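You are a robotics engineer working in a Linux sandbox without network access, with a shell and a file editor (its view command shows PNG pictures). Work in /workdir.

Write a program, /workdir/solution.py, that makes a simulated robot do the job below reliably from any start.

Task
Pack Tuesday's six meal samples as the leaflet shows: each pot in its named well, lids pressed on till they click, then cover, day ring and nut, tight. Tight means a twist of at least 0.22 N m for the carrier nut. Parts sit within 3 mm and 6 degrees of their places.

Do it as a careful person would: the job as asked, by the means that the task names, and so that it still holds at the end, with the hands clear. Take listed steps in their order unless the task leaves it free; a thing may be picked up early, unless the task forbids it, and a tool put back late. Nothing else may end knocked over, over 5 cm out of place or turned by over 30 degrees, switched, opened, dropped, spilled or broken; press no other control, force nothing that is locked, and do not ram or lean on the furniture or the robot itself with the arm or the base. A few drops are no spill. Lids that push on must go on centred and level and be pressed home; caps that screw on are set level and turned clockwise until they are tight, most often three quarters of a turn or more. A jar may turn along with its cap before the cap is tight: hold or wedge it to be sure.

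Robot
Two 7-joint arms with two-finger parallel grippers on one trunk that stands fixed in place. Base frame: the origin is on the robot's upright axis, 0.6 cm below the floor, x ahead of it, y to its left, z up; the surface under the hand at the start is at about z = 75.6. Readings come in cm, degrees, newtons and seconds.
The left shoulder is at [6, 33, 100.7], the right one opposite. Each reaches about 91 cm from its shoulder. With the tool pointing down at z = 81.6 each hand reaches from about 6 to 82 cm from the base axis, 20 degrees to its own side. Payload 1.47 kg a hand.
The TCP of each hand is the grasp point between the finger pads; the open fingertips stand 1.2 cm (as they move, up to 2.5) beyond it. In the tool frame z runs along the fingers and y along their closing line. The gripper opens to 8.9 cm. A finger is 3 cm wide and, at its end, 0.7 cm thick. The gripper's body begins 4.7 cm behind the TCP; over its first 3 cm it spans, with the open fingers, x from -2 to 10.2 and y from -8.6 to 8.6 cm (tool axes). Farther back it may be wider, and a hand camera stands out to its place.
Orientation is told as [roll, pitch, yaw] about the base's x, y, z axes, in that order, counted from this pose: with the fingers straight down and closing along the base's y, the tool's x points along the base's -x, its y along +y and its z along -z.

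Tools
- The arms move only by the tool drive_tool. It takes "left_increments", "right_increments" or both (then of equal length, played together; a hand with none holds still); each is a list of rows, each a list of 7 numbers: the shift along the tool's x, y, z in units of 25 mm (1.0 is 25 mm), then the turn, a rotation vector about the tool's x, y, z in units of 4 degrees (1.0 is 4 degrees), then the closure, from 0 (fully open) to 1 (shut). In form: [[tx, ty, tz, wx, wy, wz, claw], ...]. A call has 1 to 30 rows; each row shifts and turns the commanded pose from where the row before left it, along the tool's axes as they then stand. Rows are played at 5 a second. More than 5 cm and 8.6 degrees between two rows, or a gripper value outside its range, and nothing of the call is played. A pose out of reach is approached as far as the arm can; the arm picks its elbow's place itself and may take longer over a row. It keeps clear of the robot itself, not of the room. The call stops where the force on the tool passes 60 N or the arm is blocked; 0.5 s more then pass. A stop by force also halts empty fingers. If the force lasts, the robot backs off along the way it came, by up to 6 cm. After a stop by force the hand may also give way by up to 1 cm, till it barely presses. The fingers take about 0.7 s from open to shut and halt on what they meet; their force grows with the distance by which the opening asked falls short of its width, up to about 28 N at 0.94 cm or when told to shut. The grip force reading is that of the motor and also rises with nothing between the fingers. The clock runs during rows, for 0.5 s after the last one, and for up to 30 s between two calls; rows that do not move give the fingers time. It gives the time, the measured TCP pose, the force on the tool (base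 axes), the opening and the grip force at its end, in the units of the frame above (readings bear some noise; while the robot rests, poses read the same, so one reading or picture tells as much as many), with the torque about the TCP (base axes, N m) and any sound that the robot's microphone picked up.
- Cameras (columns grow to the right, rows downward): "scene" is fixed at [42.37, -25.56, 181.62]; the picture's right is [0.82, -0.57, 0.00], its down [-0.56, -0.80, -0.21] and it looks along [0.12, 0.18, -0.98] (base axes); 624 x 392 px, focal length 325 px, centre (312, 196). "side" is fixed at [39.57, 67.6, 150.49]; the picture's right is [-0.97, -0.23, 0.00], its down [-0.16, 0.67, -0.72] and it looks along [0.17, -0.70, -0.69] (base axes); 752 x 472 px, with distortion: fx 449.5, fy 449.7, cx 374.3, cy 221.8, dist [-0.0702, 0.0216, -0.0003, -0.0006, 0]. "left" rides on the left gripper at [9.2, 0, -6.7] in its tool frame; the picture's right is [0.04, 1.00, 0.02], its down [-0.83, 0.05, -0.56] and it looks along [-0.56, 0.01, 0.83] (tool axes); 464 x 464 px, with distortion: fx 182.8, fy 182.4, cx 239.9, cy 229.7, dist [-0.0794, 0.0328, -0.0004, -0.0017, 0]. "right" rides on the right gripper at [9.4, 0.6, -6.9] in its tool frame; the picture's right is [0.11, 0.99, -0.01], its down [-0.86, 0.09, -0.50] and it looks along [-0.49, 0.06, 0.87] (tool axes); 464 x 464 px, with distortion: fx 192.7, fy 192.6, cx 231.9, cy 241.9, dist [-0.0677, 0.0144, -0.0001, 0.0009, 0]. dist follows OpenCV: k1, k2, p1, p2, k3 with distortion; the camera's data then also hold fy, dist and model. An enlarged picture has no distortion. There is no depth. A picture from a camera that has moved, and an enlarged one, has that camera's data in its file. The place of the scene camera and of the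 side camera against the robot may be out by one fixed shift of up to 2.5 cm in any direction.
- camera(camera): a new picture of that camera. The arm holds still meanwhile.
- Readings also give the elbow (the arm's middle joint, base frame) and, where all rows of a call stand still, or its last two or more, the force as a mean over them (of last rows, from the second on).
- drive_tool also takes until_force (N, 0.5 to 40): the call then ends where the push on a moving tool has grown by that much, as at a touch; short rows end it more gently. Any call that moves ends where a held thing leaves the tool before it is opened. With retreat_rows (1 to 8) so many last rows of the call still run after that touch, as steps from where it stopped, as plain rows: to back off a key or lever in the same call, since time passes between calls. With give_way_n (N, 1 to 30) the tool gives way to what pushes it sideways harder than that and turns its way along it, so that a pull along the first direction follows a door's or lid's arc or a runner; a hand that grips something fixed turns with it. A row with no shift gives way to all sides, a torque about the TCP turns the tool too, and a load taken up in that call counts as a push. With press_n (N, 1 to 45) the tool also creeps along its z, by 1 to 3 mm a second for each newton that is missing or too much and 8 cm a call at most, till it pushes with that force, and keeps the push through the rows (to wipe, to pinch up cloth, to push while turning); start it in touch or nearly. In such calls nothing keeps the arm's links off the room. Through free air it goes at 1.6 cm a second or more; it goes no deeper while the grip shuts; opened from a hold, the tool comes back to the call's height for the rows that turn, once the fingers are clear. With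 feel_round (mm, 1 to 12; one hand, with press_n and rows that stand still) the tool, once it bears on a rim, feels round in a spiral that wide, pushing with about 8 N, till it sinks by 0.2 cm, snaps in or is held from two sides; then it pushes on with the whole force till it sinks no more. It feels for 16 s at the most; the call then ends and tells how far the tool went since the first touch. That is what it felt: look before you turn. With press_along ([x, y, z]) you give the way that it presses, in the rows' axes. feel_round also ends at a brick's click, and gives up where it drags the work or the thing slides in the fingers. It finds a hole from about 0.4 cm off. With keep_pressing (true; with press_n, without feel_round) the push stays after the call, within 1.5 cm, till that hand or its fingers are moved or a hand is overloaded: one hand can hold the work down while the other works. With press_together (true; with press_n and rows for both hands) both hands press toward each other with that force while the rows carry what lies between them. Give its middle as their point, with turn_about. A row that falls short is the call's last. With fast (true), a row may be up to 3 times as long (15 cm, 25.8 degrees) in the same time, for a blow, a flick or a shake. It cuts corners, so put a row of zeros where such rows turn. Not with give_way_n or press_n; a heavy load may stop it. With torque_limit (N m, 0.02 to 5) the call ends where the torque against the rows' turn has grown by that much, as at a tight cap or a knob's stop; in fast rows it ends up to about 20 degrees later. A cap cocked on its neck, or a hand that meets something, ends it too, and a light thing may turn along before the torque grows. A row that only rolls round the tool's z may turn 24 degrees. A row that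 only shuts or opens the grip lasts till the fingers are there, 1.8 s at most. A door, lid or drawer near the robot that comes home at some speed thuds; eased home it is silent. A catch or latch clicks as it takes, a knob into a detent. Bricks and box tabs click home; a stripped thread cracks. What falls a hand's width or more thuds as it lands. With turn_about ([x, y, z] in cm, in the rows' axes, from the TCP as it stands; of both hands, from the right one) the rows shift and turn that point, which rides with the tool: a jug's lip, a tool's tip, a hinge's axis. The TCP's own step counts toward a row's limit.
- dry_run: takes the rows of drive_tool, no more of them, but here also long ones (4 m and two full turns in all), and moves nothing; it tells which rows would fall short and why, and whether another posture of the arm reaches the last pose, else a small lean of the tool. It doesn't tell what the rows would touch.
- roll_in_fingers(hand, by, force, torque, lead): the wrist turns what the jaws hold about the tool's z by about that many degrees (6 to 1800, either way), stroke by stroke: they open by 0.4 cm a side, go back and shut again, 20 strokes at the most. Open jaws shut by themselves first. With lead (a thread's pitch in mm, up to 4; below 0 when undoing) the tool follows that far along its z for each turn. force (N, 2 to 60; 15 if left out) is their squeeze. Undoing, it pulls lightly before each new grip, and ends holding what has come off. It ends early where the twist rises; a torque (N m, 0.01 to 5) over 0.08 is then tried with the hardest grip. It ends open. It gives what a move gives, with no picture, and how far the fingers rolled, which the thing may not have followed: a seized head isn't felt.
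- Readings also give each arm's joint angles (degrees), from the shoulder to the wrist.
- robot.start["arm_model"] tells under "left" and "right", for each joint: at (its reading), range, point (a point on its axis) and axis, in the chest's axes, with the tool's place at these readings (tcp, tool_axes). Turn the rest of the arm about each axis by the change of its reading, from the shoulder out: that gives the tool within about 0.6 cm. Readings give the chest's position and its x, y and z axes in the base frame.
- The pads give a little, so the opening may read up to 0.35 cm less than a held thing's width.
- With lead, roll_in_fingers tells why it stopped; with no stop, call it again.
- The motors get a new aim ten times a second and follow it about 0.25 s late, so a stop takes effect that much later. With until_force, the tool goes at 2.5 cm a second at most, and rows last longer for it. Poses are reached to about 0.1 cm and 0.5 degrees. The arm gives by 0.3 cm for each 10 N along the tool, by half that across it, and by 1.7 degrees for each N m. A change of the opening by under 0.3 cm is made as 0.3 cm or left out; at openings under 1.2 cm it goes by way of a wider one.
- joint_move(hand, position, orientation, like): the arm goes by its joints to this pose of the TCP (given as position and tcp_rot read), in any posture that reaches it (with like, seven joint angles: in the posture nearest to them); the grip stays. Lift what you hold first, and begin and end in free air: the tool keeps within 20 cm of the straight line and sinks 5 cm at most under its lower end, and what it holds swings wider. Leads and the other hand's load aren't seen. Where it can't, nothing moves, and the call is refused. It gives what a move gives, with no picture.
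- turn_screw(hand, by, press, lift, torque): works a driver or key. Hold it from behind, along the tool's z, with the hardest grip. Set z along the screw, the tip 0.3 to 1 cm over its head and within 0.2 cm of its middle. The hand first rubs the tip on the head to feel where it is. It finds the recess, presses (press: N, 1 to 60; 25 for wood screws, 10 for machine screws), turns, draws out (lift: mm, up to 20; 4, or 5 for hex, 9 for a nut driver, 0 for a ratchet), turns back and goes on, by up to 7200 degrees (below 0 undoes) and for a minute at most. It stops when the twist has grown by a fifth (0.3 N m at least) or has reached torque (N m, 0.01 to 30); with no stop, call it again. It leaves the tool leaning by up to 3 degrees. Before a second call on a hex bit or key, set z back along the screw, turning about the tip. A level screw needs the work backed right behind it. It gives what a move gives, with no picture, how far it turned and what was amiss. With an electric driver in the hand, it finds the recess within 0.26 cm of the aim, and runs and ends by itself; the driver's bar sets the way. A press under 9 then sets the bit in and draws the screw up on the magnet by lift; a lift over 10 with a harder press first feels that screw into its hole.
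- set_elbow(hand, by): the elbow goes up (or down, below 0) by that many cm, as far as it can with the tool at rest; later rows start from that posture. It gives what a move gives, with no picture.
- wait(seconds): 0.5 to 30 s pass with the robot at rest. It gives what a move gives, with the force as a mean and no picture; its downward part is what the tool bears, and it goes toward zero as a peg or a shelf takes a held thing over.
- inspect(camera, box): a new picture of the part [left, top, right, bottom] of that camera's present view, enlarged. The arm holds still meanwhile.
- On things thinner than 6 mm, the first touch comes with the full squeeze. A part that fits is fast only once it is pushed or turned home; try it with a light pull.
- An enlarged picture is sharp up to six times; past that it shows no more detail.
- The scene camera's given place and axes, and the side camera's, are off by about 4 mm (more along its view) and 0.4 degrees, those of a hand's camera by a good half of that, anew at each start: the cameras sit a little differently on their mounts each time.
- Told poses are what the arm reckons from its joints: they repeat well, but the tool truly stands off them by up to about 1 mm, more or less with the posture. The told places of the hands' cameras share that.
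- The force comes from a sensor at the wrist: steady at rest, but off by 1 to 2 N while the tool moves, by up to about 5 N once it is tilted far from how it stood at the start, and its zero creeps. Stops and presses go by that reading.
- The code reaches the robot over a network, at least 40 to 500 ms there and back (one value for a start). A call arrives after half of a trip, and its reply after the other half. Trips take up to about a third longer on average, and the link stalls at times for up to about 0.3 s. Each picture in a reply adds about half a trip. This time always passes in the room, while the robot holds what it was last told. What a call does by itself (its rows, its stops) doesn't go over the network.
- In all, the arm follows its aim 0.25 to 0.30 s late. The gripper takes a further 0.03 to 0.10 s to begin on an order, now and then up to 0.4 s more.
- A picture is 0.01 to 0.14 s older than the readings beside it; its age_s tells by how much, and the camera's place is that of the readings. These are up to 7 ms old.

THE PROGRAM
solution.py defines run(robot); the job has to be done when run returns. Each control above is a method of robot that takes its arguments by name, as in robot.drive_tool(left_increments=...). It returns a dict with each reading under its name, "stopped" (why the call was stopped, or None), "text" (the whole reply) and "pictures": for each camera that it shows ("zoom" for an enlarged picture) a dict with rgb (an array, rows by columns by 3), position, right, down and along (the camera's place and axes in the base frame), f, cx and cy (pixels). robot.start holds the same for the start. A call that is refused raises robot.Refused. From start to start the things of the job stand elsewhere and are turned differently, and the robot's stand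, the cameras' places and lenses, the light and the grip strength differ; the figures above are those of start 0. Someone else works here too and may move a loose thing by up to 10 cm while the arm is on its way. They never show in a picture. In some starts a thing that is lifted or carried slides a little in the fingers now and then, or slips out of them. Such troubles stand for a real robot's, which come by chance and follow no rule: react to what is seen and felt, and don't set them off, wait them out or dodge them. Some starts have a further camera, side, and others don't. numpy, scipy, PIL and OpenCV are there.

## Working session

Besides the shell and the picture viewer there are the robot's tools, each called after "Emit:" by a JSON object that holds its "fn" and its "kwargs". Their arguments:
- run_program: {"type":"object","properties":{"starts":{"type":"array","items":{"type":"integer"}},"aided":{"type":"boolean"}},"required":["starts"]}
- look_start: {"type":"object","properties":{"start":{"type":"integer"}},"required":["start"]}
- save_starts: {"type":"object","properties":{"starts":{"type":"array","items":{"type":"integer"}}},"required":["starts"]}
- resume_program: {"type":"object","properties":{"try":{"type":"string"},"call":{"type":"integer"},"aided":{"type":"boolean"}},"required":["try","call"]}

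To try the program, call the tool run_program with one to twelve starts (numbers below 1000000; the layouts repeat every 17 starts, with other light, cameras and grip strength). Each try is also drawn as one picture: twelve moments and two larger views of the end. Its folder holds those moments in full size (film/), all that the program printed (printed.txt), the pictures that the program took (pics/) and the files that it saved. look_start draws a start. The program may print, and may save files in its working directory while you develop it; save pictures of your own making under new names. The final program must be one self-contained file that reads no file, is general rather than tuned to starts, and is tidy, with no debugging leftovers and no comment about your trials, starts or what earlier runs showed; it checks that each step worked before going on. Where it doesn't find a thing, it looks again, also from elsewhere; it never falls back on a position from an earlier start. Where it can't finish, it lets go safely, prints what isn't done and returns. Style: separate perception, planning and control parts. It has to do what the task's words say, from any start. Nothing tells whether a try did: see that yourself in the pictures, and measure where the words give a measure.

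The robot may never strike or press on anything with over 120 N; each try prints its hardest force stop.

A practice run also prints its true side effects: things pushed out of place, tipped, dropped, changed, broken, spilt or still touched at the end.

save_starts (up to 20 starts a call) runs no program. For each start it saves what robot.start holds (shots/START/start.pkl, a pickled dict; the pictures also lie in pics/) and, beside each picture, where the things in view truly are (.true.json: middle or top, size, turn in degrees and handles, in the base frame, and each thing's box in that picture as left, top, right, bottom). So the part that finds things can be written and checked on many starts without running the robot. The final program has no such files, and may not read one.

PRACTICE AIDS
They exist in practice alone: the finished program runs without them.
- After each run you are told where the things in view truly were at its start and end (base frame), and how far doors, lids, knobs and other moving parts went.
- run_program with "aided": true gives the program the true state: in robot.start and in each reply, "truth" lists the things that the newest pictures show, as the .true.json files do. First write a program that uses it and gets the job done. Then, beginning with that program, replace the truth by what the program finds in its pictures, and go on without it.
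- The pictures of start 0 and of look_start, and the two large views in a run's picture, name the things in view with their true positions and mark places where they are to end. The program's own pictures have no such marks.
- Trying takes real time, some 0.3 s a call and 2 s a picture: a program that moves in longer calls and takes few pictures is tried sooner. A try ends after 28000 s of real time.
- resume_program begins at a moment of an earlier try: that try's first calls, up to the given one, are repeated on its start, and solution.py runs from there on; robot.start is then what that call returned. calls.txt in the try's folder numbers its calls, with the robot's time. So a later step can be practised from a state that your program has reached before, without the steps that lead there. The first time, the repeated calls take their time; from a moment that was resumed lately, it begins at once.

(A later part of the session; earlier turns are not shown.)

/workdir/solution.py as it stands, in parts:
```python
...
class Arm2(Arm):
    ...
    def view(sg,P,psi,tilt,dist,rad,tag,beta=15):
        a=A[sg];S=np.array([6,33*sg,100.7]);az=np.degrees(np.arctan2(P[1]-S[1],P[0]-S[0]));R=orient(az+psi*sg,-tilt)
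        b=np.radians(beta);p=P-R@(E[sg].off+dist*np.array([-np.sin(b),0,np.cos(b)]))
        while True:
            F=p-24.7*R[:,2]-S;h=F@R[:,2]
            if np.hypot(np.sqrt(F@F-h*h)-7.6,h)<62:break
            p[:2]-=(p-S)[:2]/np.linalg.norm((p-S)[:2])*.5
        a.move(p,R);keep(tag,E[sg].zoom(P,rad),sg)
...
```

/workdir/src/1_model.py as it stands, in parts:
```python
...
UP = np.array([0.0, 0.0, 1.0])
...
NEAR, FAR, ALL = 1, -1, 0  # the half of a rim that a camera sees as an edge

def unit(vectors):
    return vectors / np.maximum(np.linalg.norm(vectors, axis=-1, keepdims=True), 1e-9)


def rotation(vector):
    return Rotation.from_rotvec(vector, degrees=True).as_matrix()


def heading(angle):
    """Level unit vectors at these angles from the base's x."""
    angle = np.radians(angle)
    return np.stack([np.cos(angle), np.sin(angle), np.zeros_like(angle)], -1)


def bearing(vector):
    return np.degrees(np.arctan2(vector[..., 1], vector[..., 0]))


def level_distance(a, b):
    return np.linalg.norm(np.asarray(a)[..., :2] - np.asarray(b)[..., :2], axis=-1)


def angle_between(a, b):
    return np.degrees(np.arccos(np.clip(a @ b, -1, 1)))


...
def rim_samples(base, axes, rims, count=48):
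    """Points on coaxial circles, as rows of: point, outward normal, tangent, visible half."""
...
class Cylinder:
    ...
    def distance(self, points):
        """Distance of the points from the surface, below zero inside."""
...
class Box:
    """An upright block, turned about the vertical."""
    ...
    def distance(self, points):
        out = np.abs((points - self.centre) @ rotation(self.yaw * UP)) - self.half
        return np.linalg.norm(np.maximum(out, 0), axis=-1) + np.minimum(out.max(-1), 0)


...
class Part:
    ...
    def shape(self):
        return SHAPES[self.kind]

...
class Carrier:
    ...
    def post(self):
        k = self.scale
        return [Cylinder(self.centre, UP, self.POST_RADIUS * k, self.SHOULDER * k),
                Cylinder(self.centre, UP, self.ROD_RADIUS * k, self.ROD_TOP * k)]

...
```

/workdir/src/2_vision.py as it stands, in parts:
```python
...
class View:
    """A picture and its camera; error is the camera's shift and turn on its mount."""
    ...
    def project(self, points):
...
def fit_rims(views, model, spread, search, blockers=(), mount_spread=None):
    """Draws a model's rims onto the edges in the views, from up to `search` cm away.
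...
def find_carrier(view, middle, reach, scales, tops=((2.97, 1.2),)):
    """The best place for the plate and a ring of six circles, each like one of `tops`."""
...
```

View /workdir/out/m1.png

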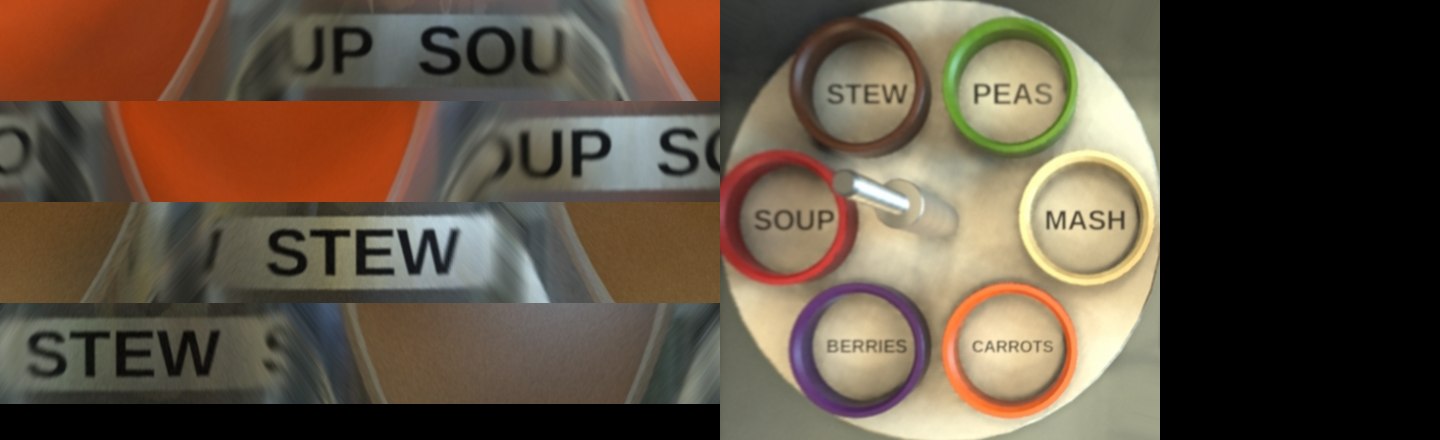

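```bash
cd /workdir; cat > src/4_plan.py <<'E'
# ======================================================================================
# Planning
# ======================================================================================

FINGERS_DOWN = np.diag([-1.0, 1.0, -1.0])
FULL_OPENING = 8.9
FINGER_HALF_WIDTH = 1.6


def tool_axes(yaw, tilt=0.0):
    """The tool turned about the vertical, its fingers tilted away from its camera."""
    return Rotation.from_euler("yz", [-tilt, yaw], degrees=True).as_matrix() @ FINGERS_DOWN


def swing(start, end):
    """The least turn that takes one direction to another, as a rotation vector."""
    return unit(np.cross(start, end)) * angle_between(start, end)


def tip_length(opening):
    """How far the fingertips stand beyond the TCP; the fingers swing on links."""
    return np.sqrt(5.5 ** 2 - (opening / 2 - 0.9) ** 2) - 3.02


@dataclass
class Pose:
    position: np.ndarray
    axes: np.ndarray

    def moved(self, shift, turn=np.eye(3), pivot=np.zeros(3)):
        return Pose(turn @ (self.position - pivot) + pivot + shift, turn @ self.axes)

    def raised(self, height):
        return self.moved(UP * height)

    def to_base(self, part):
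        return part.moved(self.position, self.axes)

    def to_tool(self, part):
        return part.moved(-self.position, self.axes.T, self.position)


def grid(*ticks):
    return np.array(list(itertools.product(*ticks)), float)


def hand_outline(opening, held=None):
    """Points on the hand and on what it holds, in tool axes, each with its margin."""
    tip, half = tip_length(opening), opening / 2
    across = np.linspace(-FINGER_HALF_WIDTH, FINGER_HALF_WIDTH, 5)
    points = []
    for back, thick in ((0.0, 0.7), (0.7, 0.95), (1.4, 1.3), (2.7, 1.35), (4.0, 1.5)):
        points.append(grid(across, (-half - thick, -half, half, half + thick), [tip - back], [0.0]))
    for back, thick in ((5.3, 2.4), (6.6, 3.3), (8.0, 4.1)):
        points.append(grid((-1.3, 1.3), (-half - thick, half + thick), [tip - back], [0.2]))
    points += [grid(np.linspace(-2, 3.6, 4), np.linspace(-5, 5, 7), [-4.5], [0.5]),
               grid((-5.5, -2, 1, 4), (-5, 0, 5), (-8, -10, -12), [0.3]),
               grid((8, 10, 11.8), (-1.6, 1.6), (-6.2, -8, -10), [0.5]),
               grid((6, 8), [0], [-11], [1.5])]
    for back in (14.5, 17, 20, 24, 28):
        points.append(np.column_stack([5.2 * heading(np.arange(8) * 45.0) - UP * back, np.full(8, 0.5)]))
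    if held is not None:
        rims = [(radius * held.scale * share, height * held.scale, ALL)
                for radius, *ends in held.shape.stack for height in ends
                for share in np.arange(1, 0, -1.5 / radius)]
        surface = rim_samples(held.base, held.axes, rims, int(6 * held.radius))[:, :3]
        points.append(np.column_stack([surface, np.zeros(len(surface))]))
    return np.vstack(points)


def hand_solids(pose, opening):
    """The fingers and the gripper's body, roughly."""
    back, tip = -pose.axes[:, 2], tip_length(opening)
    solids = [Cylinder(pose.position + 4.4 * back, back, 4.2, 24.0)]
    for side in (-1, 1):
        for x in (-0.9, 0.0, 0.9):
            base = pose.position + pose.axes @ [x, side * (opening / 2 + 0.75), tip + 0.1]
            solids.append(Cylinder(base, back, 0.85, 7.0))
        base = pose.position + pose.axes @ [0, side * (opening / 2 + 2.0), tip - 4.0]
        solids.append(Cylinder(base, back, 1.9, 6.0))
    return solids


def clearances(poses, outline, solids, enough=3.0):
    """For each pose, the least gap between the outline and the solids, up to `enough`."""
    points = np.stack([outline[:, :3] @ pose.axes.T + pose.position for pose in poses])
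    middle = points.mean((0, 1))
    extent = np.linalg.norm(points - middle, axis=2).max() + enough + outline[:, 3].max()
    gaps = np.full(len(poses), enough)
    for solid in solids:
        if solid.distance(middle) < extent:
            gaps = np.minimum(gaps, (solid.distance(points) - outline[:, 3]).min(1))
    return gaps


class Arm:
    """What an arm can reach, and the ways on which it goes."""
    TOOL_LENGTH, WRIST_OFFSET, STRETCH, FOLD = 24.7, 7.6, 63.0, 17.0
    SPIN_MARGIN = 18.0

    def __init__(self, side):
        self.side = side
        self.sign = 1 if side == "left" else -1
        self.shoulder = np.array([6.0, 33.0 * self.sign, 100.7])
        self.rest = Pose(np.array([36.0, 42.0 * self.sign, 100.0]), tool_axes(70 * self.sign))

    def spin(self, pose):
        """How far the wrist is turned, from 0 to 360; both ends lie just past its stops."""
        upright = rotation(swing(pose.axes[:, 2], -UP)) @ pose.axes
        return self.sign * (bearing(-upright[:, 0]) - bearing(pose.position - self.shoulder)) % 360

    def pose_at(self, position, spin, lean=np.zeros(3)):
        yaw = bearing(position - self.shoulder) + self.sign * spin
        return Pose(position, rotation(lean) @ tool_axes(yaw))

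    def spare_reach(self, pose):
        """About how many cm the pose lies within the arm's limits."""
        along = pose.axes[:, 2]
        wrist = pose.position - self.TOOL_LENGTH * along - self.shoulder
        span = np.hypot(np.linalg.norm(np.cross(wrist, along)) - self.WRIST_OFFSET, wrist @ along)
        turn = 180 - self.SPIN_MARGIN - abs(self.spin(pose) - 180)
        return min(self.STRETCH - span, span - self.FOLD, turn / 3)

    def between(self, start, end, step, turn):
        """Poses along the straight way to `end`, on which the wrist keeps off its stops."""
        a, b = (np.r_[pose.position, self.spin(pose), swing(-UP, pose.axes[:, 2])]
                for pose in (start, end))
        sweep = np.degrees(level_distance(a, b) / min(
            level_distance(place, self.shoulder) for place in (a, (a + b) / 2, b)))
        angle = abs(b[3] - a[3]) + np.linalg.norm(b[4:] - a[4:]) + sweep
        count = int(max(np.linalg.norm(b[:3] - a[:3]) / step, angle / turn)) + 1
        return [self.pose_at(c[:3], c[3], c[4:]) for c in np.linspace(a, b, count + 1)[1:]]

    def route(self, start, end, outline, solids, floor):
        """Waypoints of a short clear way: up, across with the outline above `floor`, and down."""
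        def lowest(pose):
            return (outline[:, :3] @ pose.axes[2]).min() + pose.position[2]

        def length(way):
            return sum(np.linalg.norm(b.position - a.position) for a, b in itertools.pairwise(way))

        ways = []
        for height, back_start, back_end, back_middle in itertools.product(
                floor + np.array([0, 2.5, 6.5, 10, 16]), (0, 4, 9), (0, 4, 9), (0, 12)):
            a, b = (pose.moved(np.array([-back, 0, max(height - lowest(pose), 0)]))
                    for pose, back in ((start, back_start), (end, back_end)))
            way = [start, a, b, end]
            if back_middle:
                across = self.between(a, b, 10.0, 30.0)
                way.insert(2, across[(len(across) - 1) // 2].moved(np.array([-back_middle, 0, 0])))
            ways.append(way)

        ends = clearances([start, end], outline, solids) - 0.15
        reach = min(0.0, self.spare_reach(start), self.spare_reach(end)) - 0.7
        best = (-np.inf, None)
        for way in sorted(ways, key=length):
            spare = np.inf
            for a, b in itertools.pairwise(way):
                wanted = min(1.5, ends[0] if a is start else np.inf, ends[1] if b is end else np.inf)
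                poses = self.between(a, b, 1.5, 10.0)
                spare = min(spare, clearances(poses, outline, solids).min() - wanted,
                            min(map(self.spare_reach, poses[::-4])) - reach)
                if spare <= best[0]:
                    break
            if spare > best[0]:
                best = (spare, way[1:])
            if spare >= 0:
                break
        if best[0] < -0.8:
            raise Setback(f"the {self.side} hand has no clear way")
        return best[1]


E
cat > src/6_control.py <<'E'
# ======================================================================================
# Control
# ======================================================================================

class Hand:
    """One arm with its gripper and its camera."""
    REST_POSTURE = [-15, -30, 0, 138, 0, 70, -125]

    def __init__(self, robot, side):
        self.robot, self.side, self.arm = robot, side, Arm(side)
        self.opening = FULL_OPENING  # as asked of the fingers
        self.held = None             # the part in the fingers, in tool axes
        self.mount_error = np.zeros(6)
        self.read(robot.start)
        self.lens = robot.camera(camera=side)["pictures"][side]
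        self.mount = self.pose.axes.T @ (self.lens["position"] - self.pose.position)
        self.mount_axes = {key: self.pose.axes.T @ self.lens[key] for key in ("right", "down", "along")}

    def read(self, reply):
        def reading(name):
            return np.array(reply[f"{self.side}_{name}"], float)

        turn = Rotation.from_euler("xyz", reading("tcp_rot"), degrees=True).as_matrix()
        self.pose = Pose(reading("position"), turn @ FINGERS_DOWN)
        self.force, self.torque = reading("ft_force"), reading("ft_torque")
        self.width = float(reading("grip_width"))
        self.joints = reading("joint angles")
        self.heard = " ".join(line for line in reply.get("text", "").splitlines() if "heard" in line)
        self.stopped = reply.get("stopped")

    def rows(self, poses):
        rows = []
        for a, b in itertools.pairwise([self.pose, *poses]):
            shift = a.axes.T @ (b.position - a.position) / 2.5
            turn = Rotation.from_matrix(a.axes.T @ b.axes).as_rotvec(degrees=True) / 4
            rows.append(np.r_[shift, turn, 1 - self.opening / FULL_OPENING].round(6).tolist())
        return rows

    def play(self, rows, **options):
        """Plays rows of any number; tells whether they all ran."""
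        for first in range(0, len(rows), 30):
            increments = {f"{self.side}_increments": rows[first:first + 30]}
            self.read(self.robot.drive_tool(**increments, **options))
            if self.held is not None and (
                    "left the tool" in str(self.stopped) or self.width < 0.3 * self.held.grip_width):
                name, self.held = self.held.name, None
                raise Setback(f"the {name} slipped out of the {self.side} hand")
            if self.stopped:
                return False
        return True

    def travel(self, waypoints):
        """Goes through free air, starting and ending gently."""
        step = 4.0 if self.held is None else 2.5
        poses = [self.pose]
        for waypoint in waypoints:
            if not (np.allclose(waypoint.position, poses[-1].position)
                    and np.allclose(waypoint.axes, poses[-1].axes)):
                poses += self.arm.between(poses[-1], waypoint, step, 8.0)
        if len(poses) == 1:
            return
        poses[-1:] = self.arm.between(*poses[-2:], step / 2, 8.0)
        poses[:2] = self.arm.between(*poses[:2], step / 2, 8.0)
        if not self.play(self.rows(poses)):
            raise Setback(f"the {self.side} hand was stopped: {self.stopped}")
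        if np.linalg.norm(self.pose.position - poses[-1].position) > 1.5:
            raise Setback(f"the {self.side} hand fell short of its aim")

    def feel(self, goal, force=5.0, step=0.5):
        """Goes straight to the goal unless it touches something; tells whether it got there."""
        return self.play(self.rows(self.arm.between(self.pose, goal, step, 3.0)), until_force=force)

    def shift(self, vector, step=1.0):
        """Shifts the arm's aim, whatever the tool bears on."""
        count = int(np.linalg.norm(vector) / step) + 1
        return self.play(self.rows([self.pose.moved(vector * (i + 1) / count) for i in range(count)]))

    def set_fingers(self, opening):
        self.opening, self.held = min(opening, FULL_OPENING), None
        self.play(self.rows([self.pose]))

    def take_rest_posture(self):
        rest = self.arm.rest
        self.read(self.robot.joint_move(
            hand=self.side, position=rest.position.tolist(),
            orientation=[0.0, 0.0, float(bearing(-rest.axes[:, 0]))], like=self.REST_POSTURE))

    def viewpoint(self, target, spin, tilt, distance):
        """A pose from which the camera sees the target clear of the fingers."""
        along = self.mount_axes["along"]
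        edge = np.degrees(np.arctan2(-along[0], along[2]) - np.arctan(self.lens["cy"] / self.lens["f"]))
        sight = rotation([0, -(max(edge, -15) + 45) / 2, 0]) @ UP
        outward = bearing(target - self.arm.shoulder)
        axes = tool_axes(outward + self.arm.sign * spin, tilt)
        upright = Pose(target - axes @ (self.mount + distance * sight), axes)
        poses = [upright.moved(0, rotation(lean * heading(outward - 90)), target)
                 for lean in range(0, 45, 3)]
        return max(poses, key=lambda pose: min(self.arm.spare_reach(pose), 1.0))

    def look(self, points, margin=1.0):
        """An enlarged picture of these points, with a margin round them."""
        camera = dict(self.lens, position=self.pose.position + self.pose.axes @ self.mount,
                      **{key: self.pose.axes @ axis for key, axis in self.mount_axes.items()})
        whole = View(camera, self.mount_error)
        around = np.reshape(points, (-1, 1, 3)) + margin * heading(np.arange(8) * 45.0)
        pixels = whole.project(around.reshape(-1, 3)).clip(0, whole.size)
        size = np.clip(np.ptp(pixels, axis=0).max(), whole.size.min() / 6, whole.size.min())
        corner = np.clip((pixels.min(0) + pixels.max(0) - size) / 2, 0, whole.size - size).astype(int)
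        reply = self.robot.inspect(camera=self.side, box=[*corner.tolist(), *(corner + int(size)).tolist()])
        return View(reply["pictures"]["zoom"], self.mount_error, hand_solids(self.pose, self.width))


E
python - <<'E'
s=open('/workdir/src/1_model.py').read()
s=s.replace('''def unit(vectors):''','''class Setback(Exception):
    """A step didn't go as planned; the robot looks at everything anew before it goes on."""


def unit(vectors):''',1)
open('/workdir/src/1_model.py','w').write(s)
E
cat >> src/2_vision.py <<'E'
def fit_carrier(views, carrier, spread, search, blockers=(), mount_spread=None):
    """Fits the wells; spread is that of x, y, z, yaw and scale."""
    def varied(values):
        return replace(carrier, centre=carrier.centre + values[:3], yaw=carrier.yaw + values[3],
                       scale=carrier.scale + values[4])

    fit = fit_rims(views, lambda values: varied(values).rims(), spread, search,
                   [*carrier.post(), *blockers], mount_spread)
    return varied(fit.values), fit


def sight_carrier(view, middle, reach):
    """The carrier as one view shows it, if its plate were as high as `middle`; or None."""
    score, carrier = find_carrier(view, middle, reach, np.arange(0.8, 1.17, 0.04))
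    if score < 0.45:
        return None
    for search in (1.2, 0.5):
        carrier, _ = fit_carrier([view], carrier, [1, 1, 0.01, 3, 0.04], search)
    return carrier


def triangulate_carrier(views, sightings):
    """The carrier's true place and size, and the error of the camera that took the views."""
    rays = [unit(seen.centre - view.eye) for view, seen in zip(views, sightings)]
    across = [np.eye(3) - np.outer(ray, ray) for ray in rays]
    centre = np.linalg.solve(sum(across), sum(a @ view.eye for a, view in zip(across, views)))
    eye, seen = views[0].eye, sightings[0]
    carrier = replace(seen, centre=centre, scale=seen.scale * (eye - centre)[2] / (eye - seen.centre)[2])
    for search in (0.8, 0.6):
        carrier, fit = fit_carrier(views, carrier, [1, 1, 1, 3, 0.04], search, mount_spread=[0.25] * 6)
    return carrier, fit


E
cat > dev/e5.py <<'E'
import pickle,time
def run(robot):
    H=[Hand(robot,s) for s in('left','right')];T=robot.start;D=[]
    c=next(c for c in(sight_carrier(View(p),np.array([55,5,76.8]),32) for p in(H[0].lens,H[1].lens,T['pictures']['scene'])) if c)
    for h in H:h.take_rest_posture()
    def go(h,p):
        t=time.time();w=h.arm.route(h.pose,p,hand_outline(h.width),c.solids()+[Box(c.centre+[30,0,42],0,np.array([19,30,30]))],c.table+8);h.travel(w)
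    def keep(tag,h,v):D.append(dict(tag=tag,side=h.side,pic=v.picture,p=h.pose.position,R=h.pose.axes,w=h.width,q=h.joints));return v
    cal={}
    for h in H:
        V=[];S=[]
        for psi,tilt,dist,rad in((100,0,38,16),(160,-10,26,12.5),(35,22,28,12)):
            go(h,h.viewpoint(c.centre,psi,tilt,dist));V.append(keep('carrier',h,h.look(c.centre,rad)));c=sight_carrier(V[-1],c.centre,17);S.append(c)
        c,f=triangulate_carrier(V,S);h.mount_error=f.values[5:];cal[h.side]=(vars(c),h.mount_error)
        print(h.side[0],c.centre.round(2),round(c.yaw,1),round(c.scale,4),h.mount_error.round(2),round(f.support,2))
        P=c.centre+[17,h.arm.sign*15,13]
        for tilt,dist in((35,34),(0,30)):
            go(h,h.viewpoint(P-[10 if tilt==0 else 0,0,0],25 if tilt else 80,tilt,dist));keep('shelf',h,h.look(P,16))
        P=c.centre+[-2,h.arm.sign*26,0]
        for psi in(135,45):
            go(h,h.viewpoint(P,psi,0,40));keep('tray',h,h.look(P,25))
        go(h,h.arm.rest)
    pickle.dump(dict(start=T,D=D,cal=cal),open('data.pkl','wb'))
E
cat src/[0-9]_*.py dev/e5.py > solution.py; python -c "import solution"
```

```text
(no output)
```

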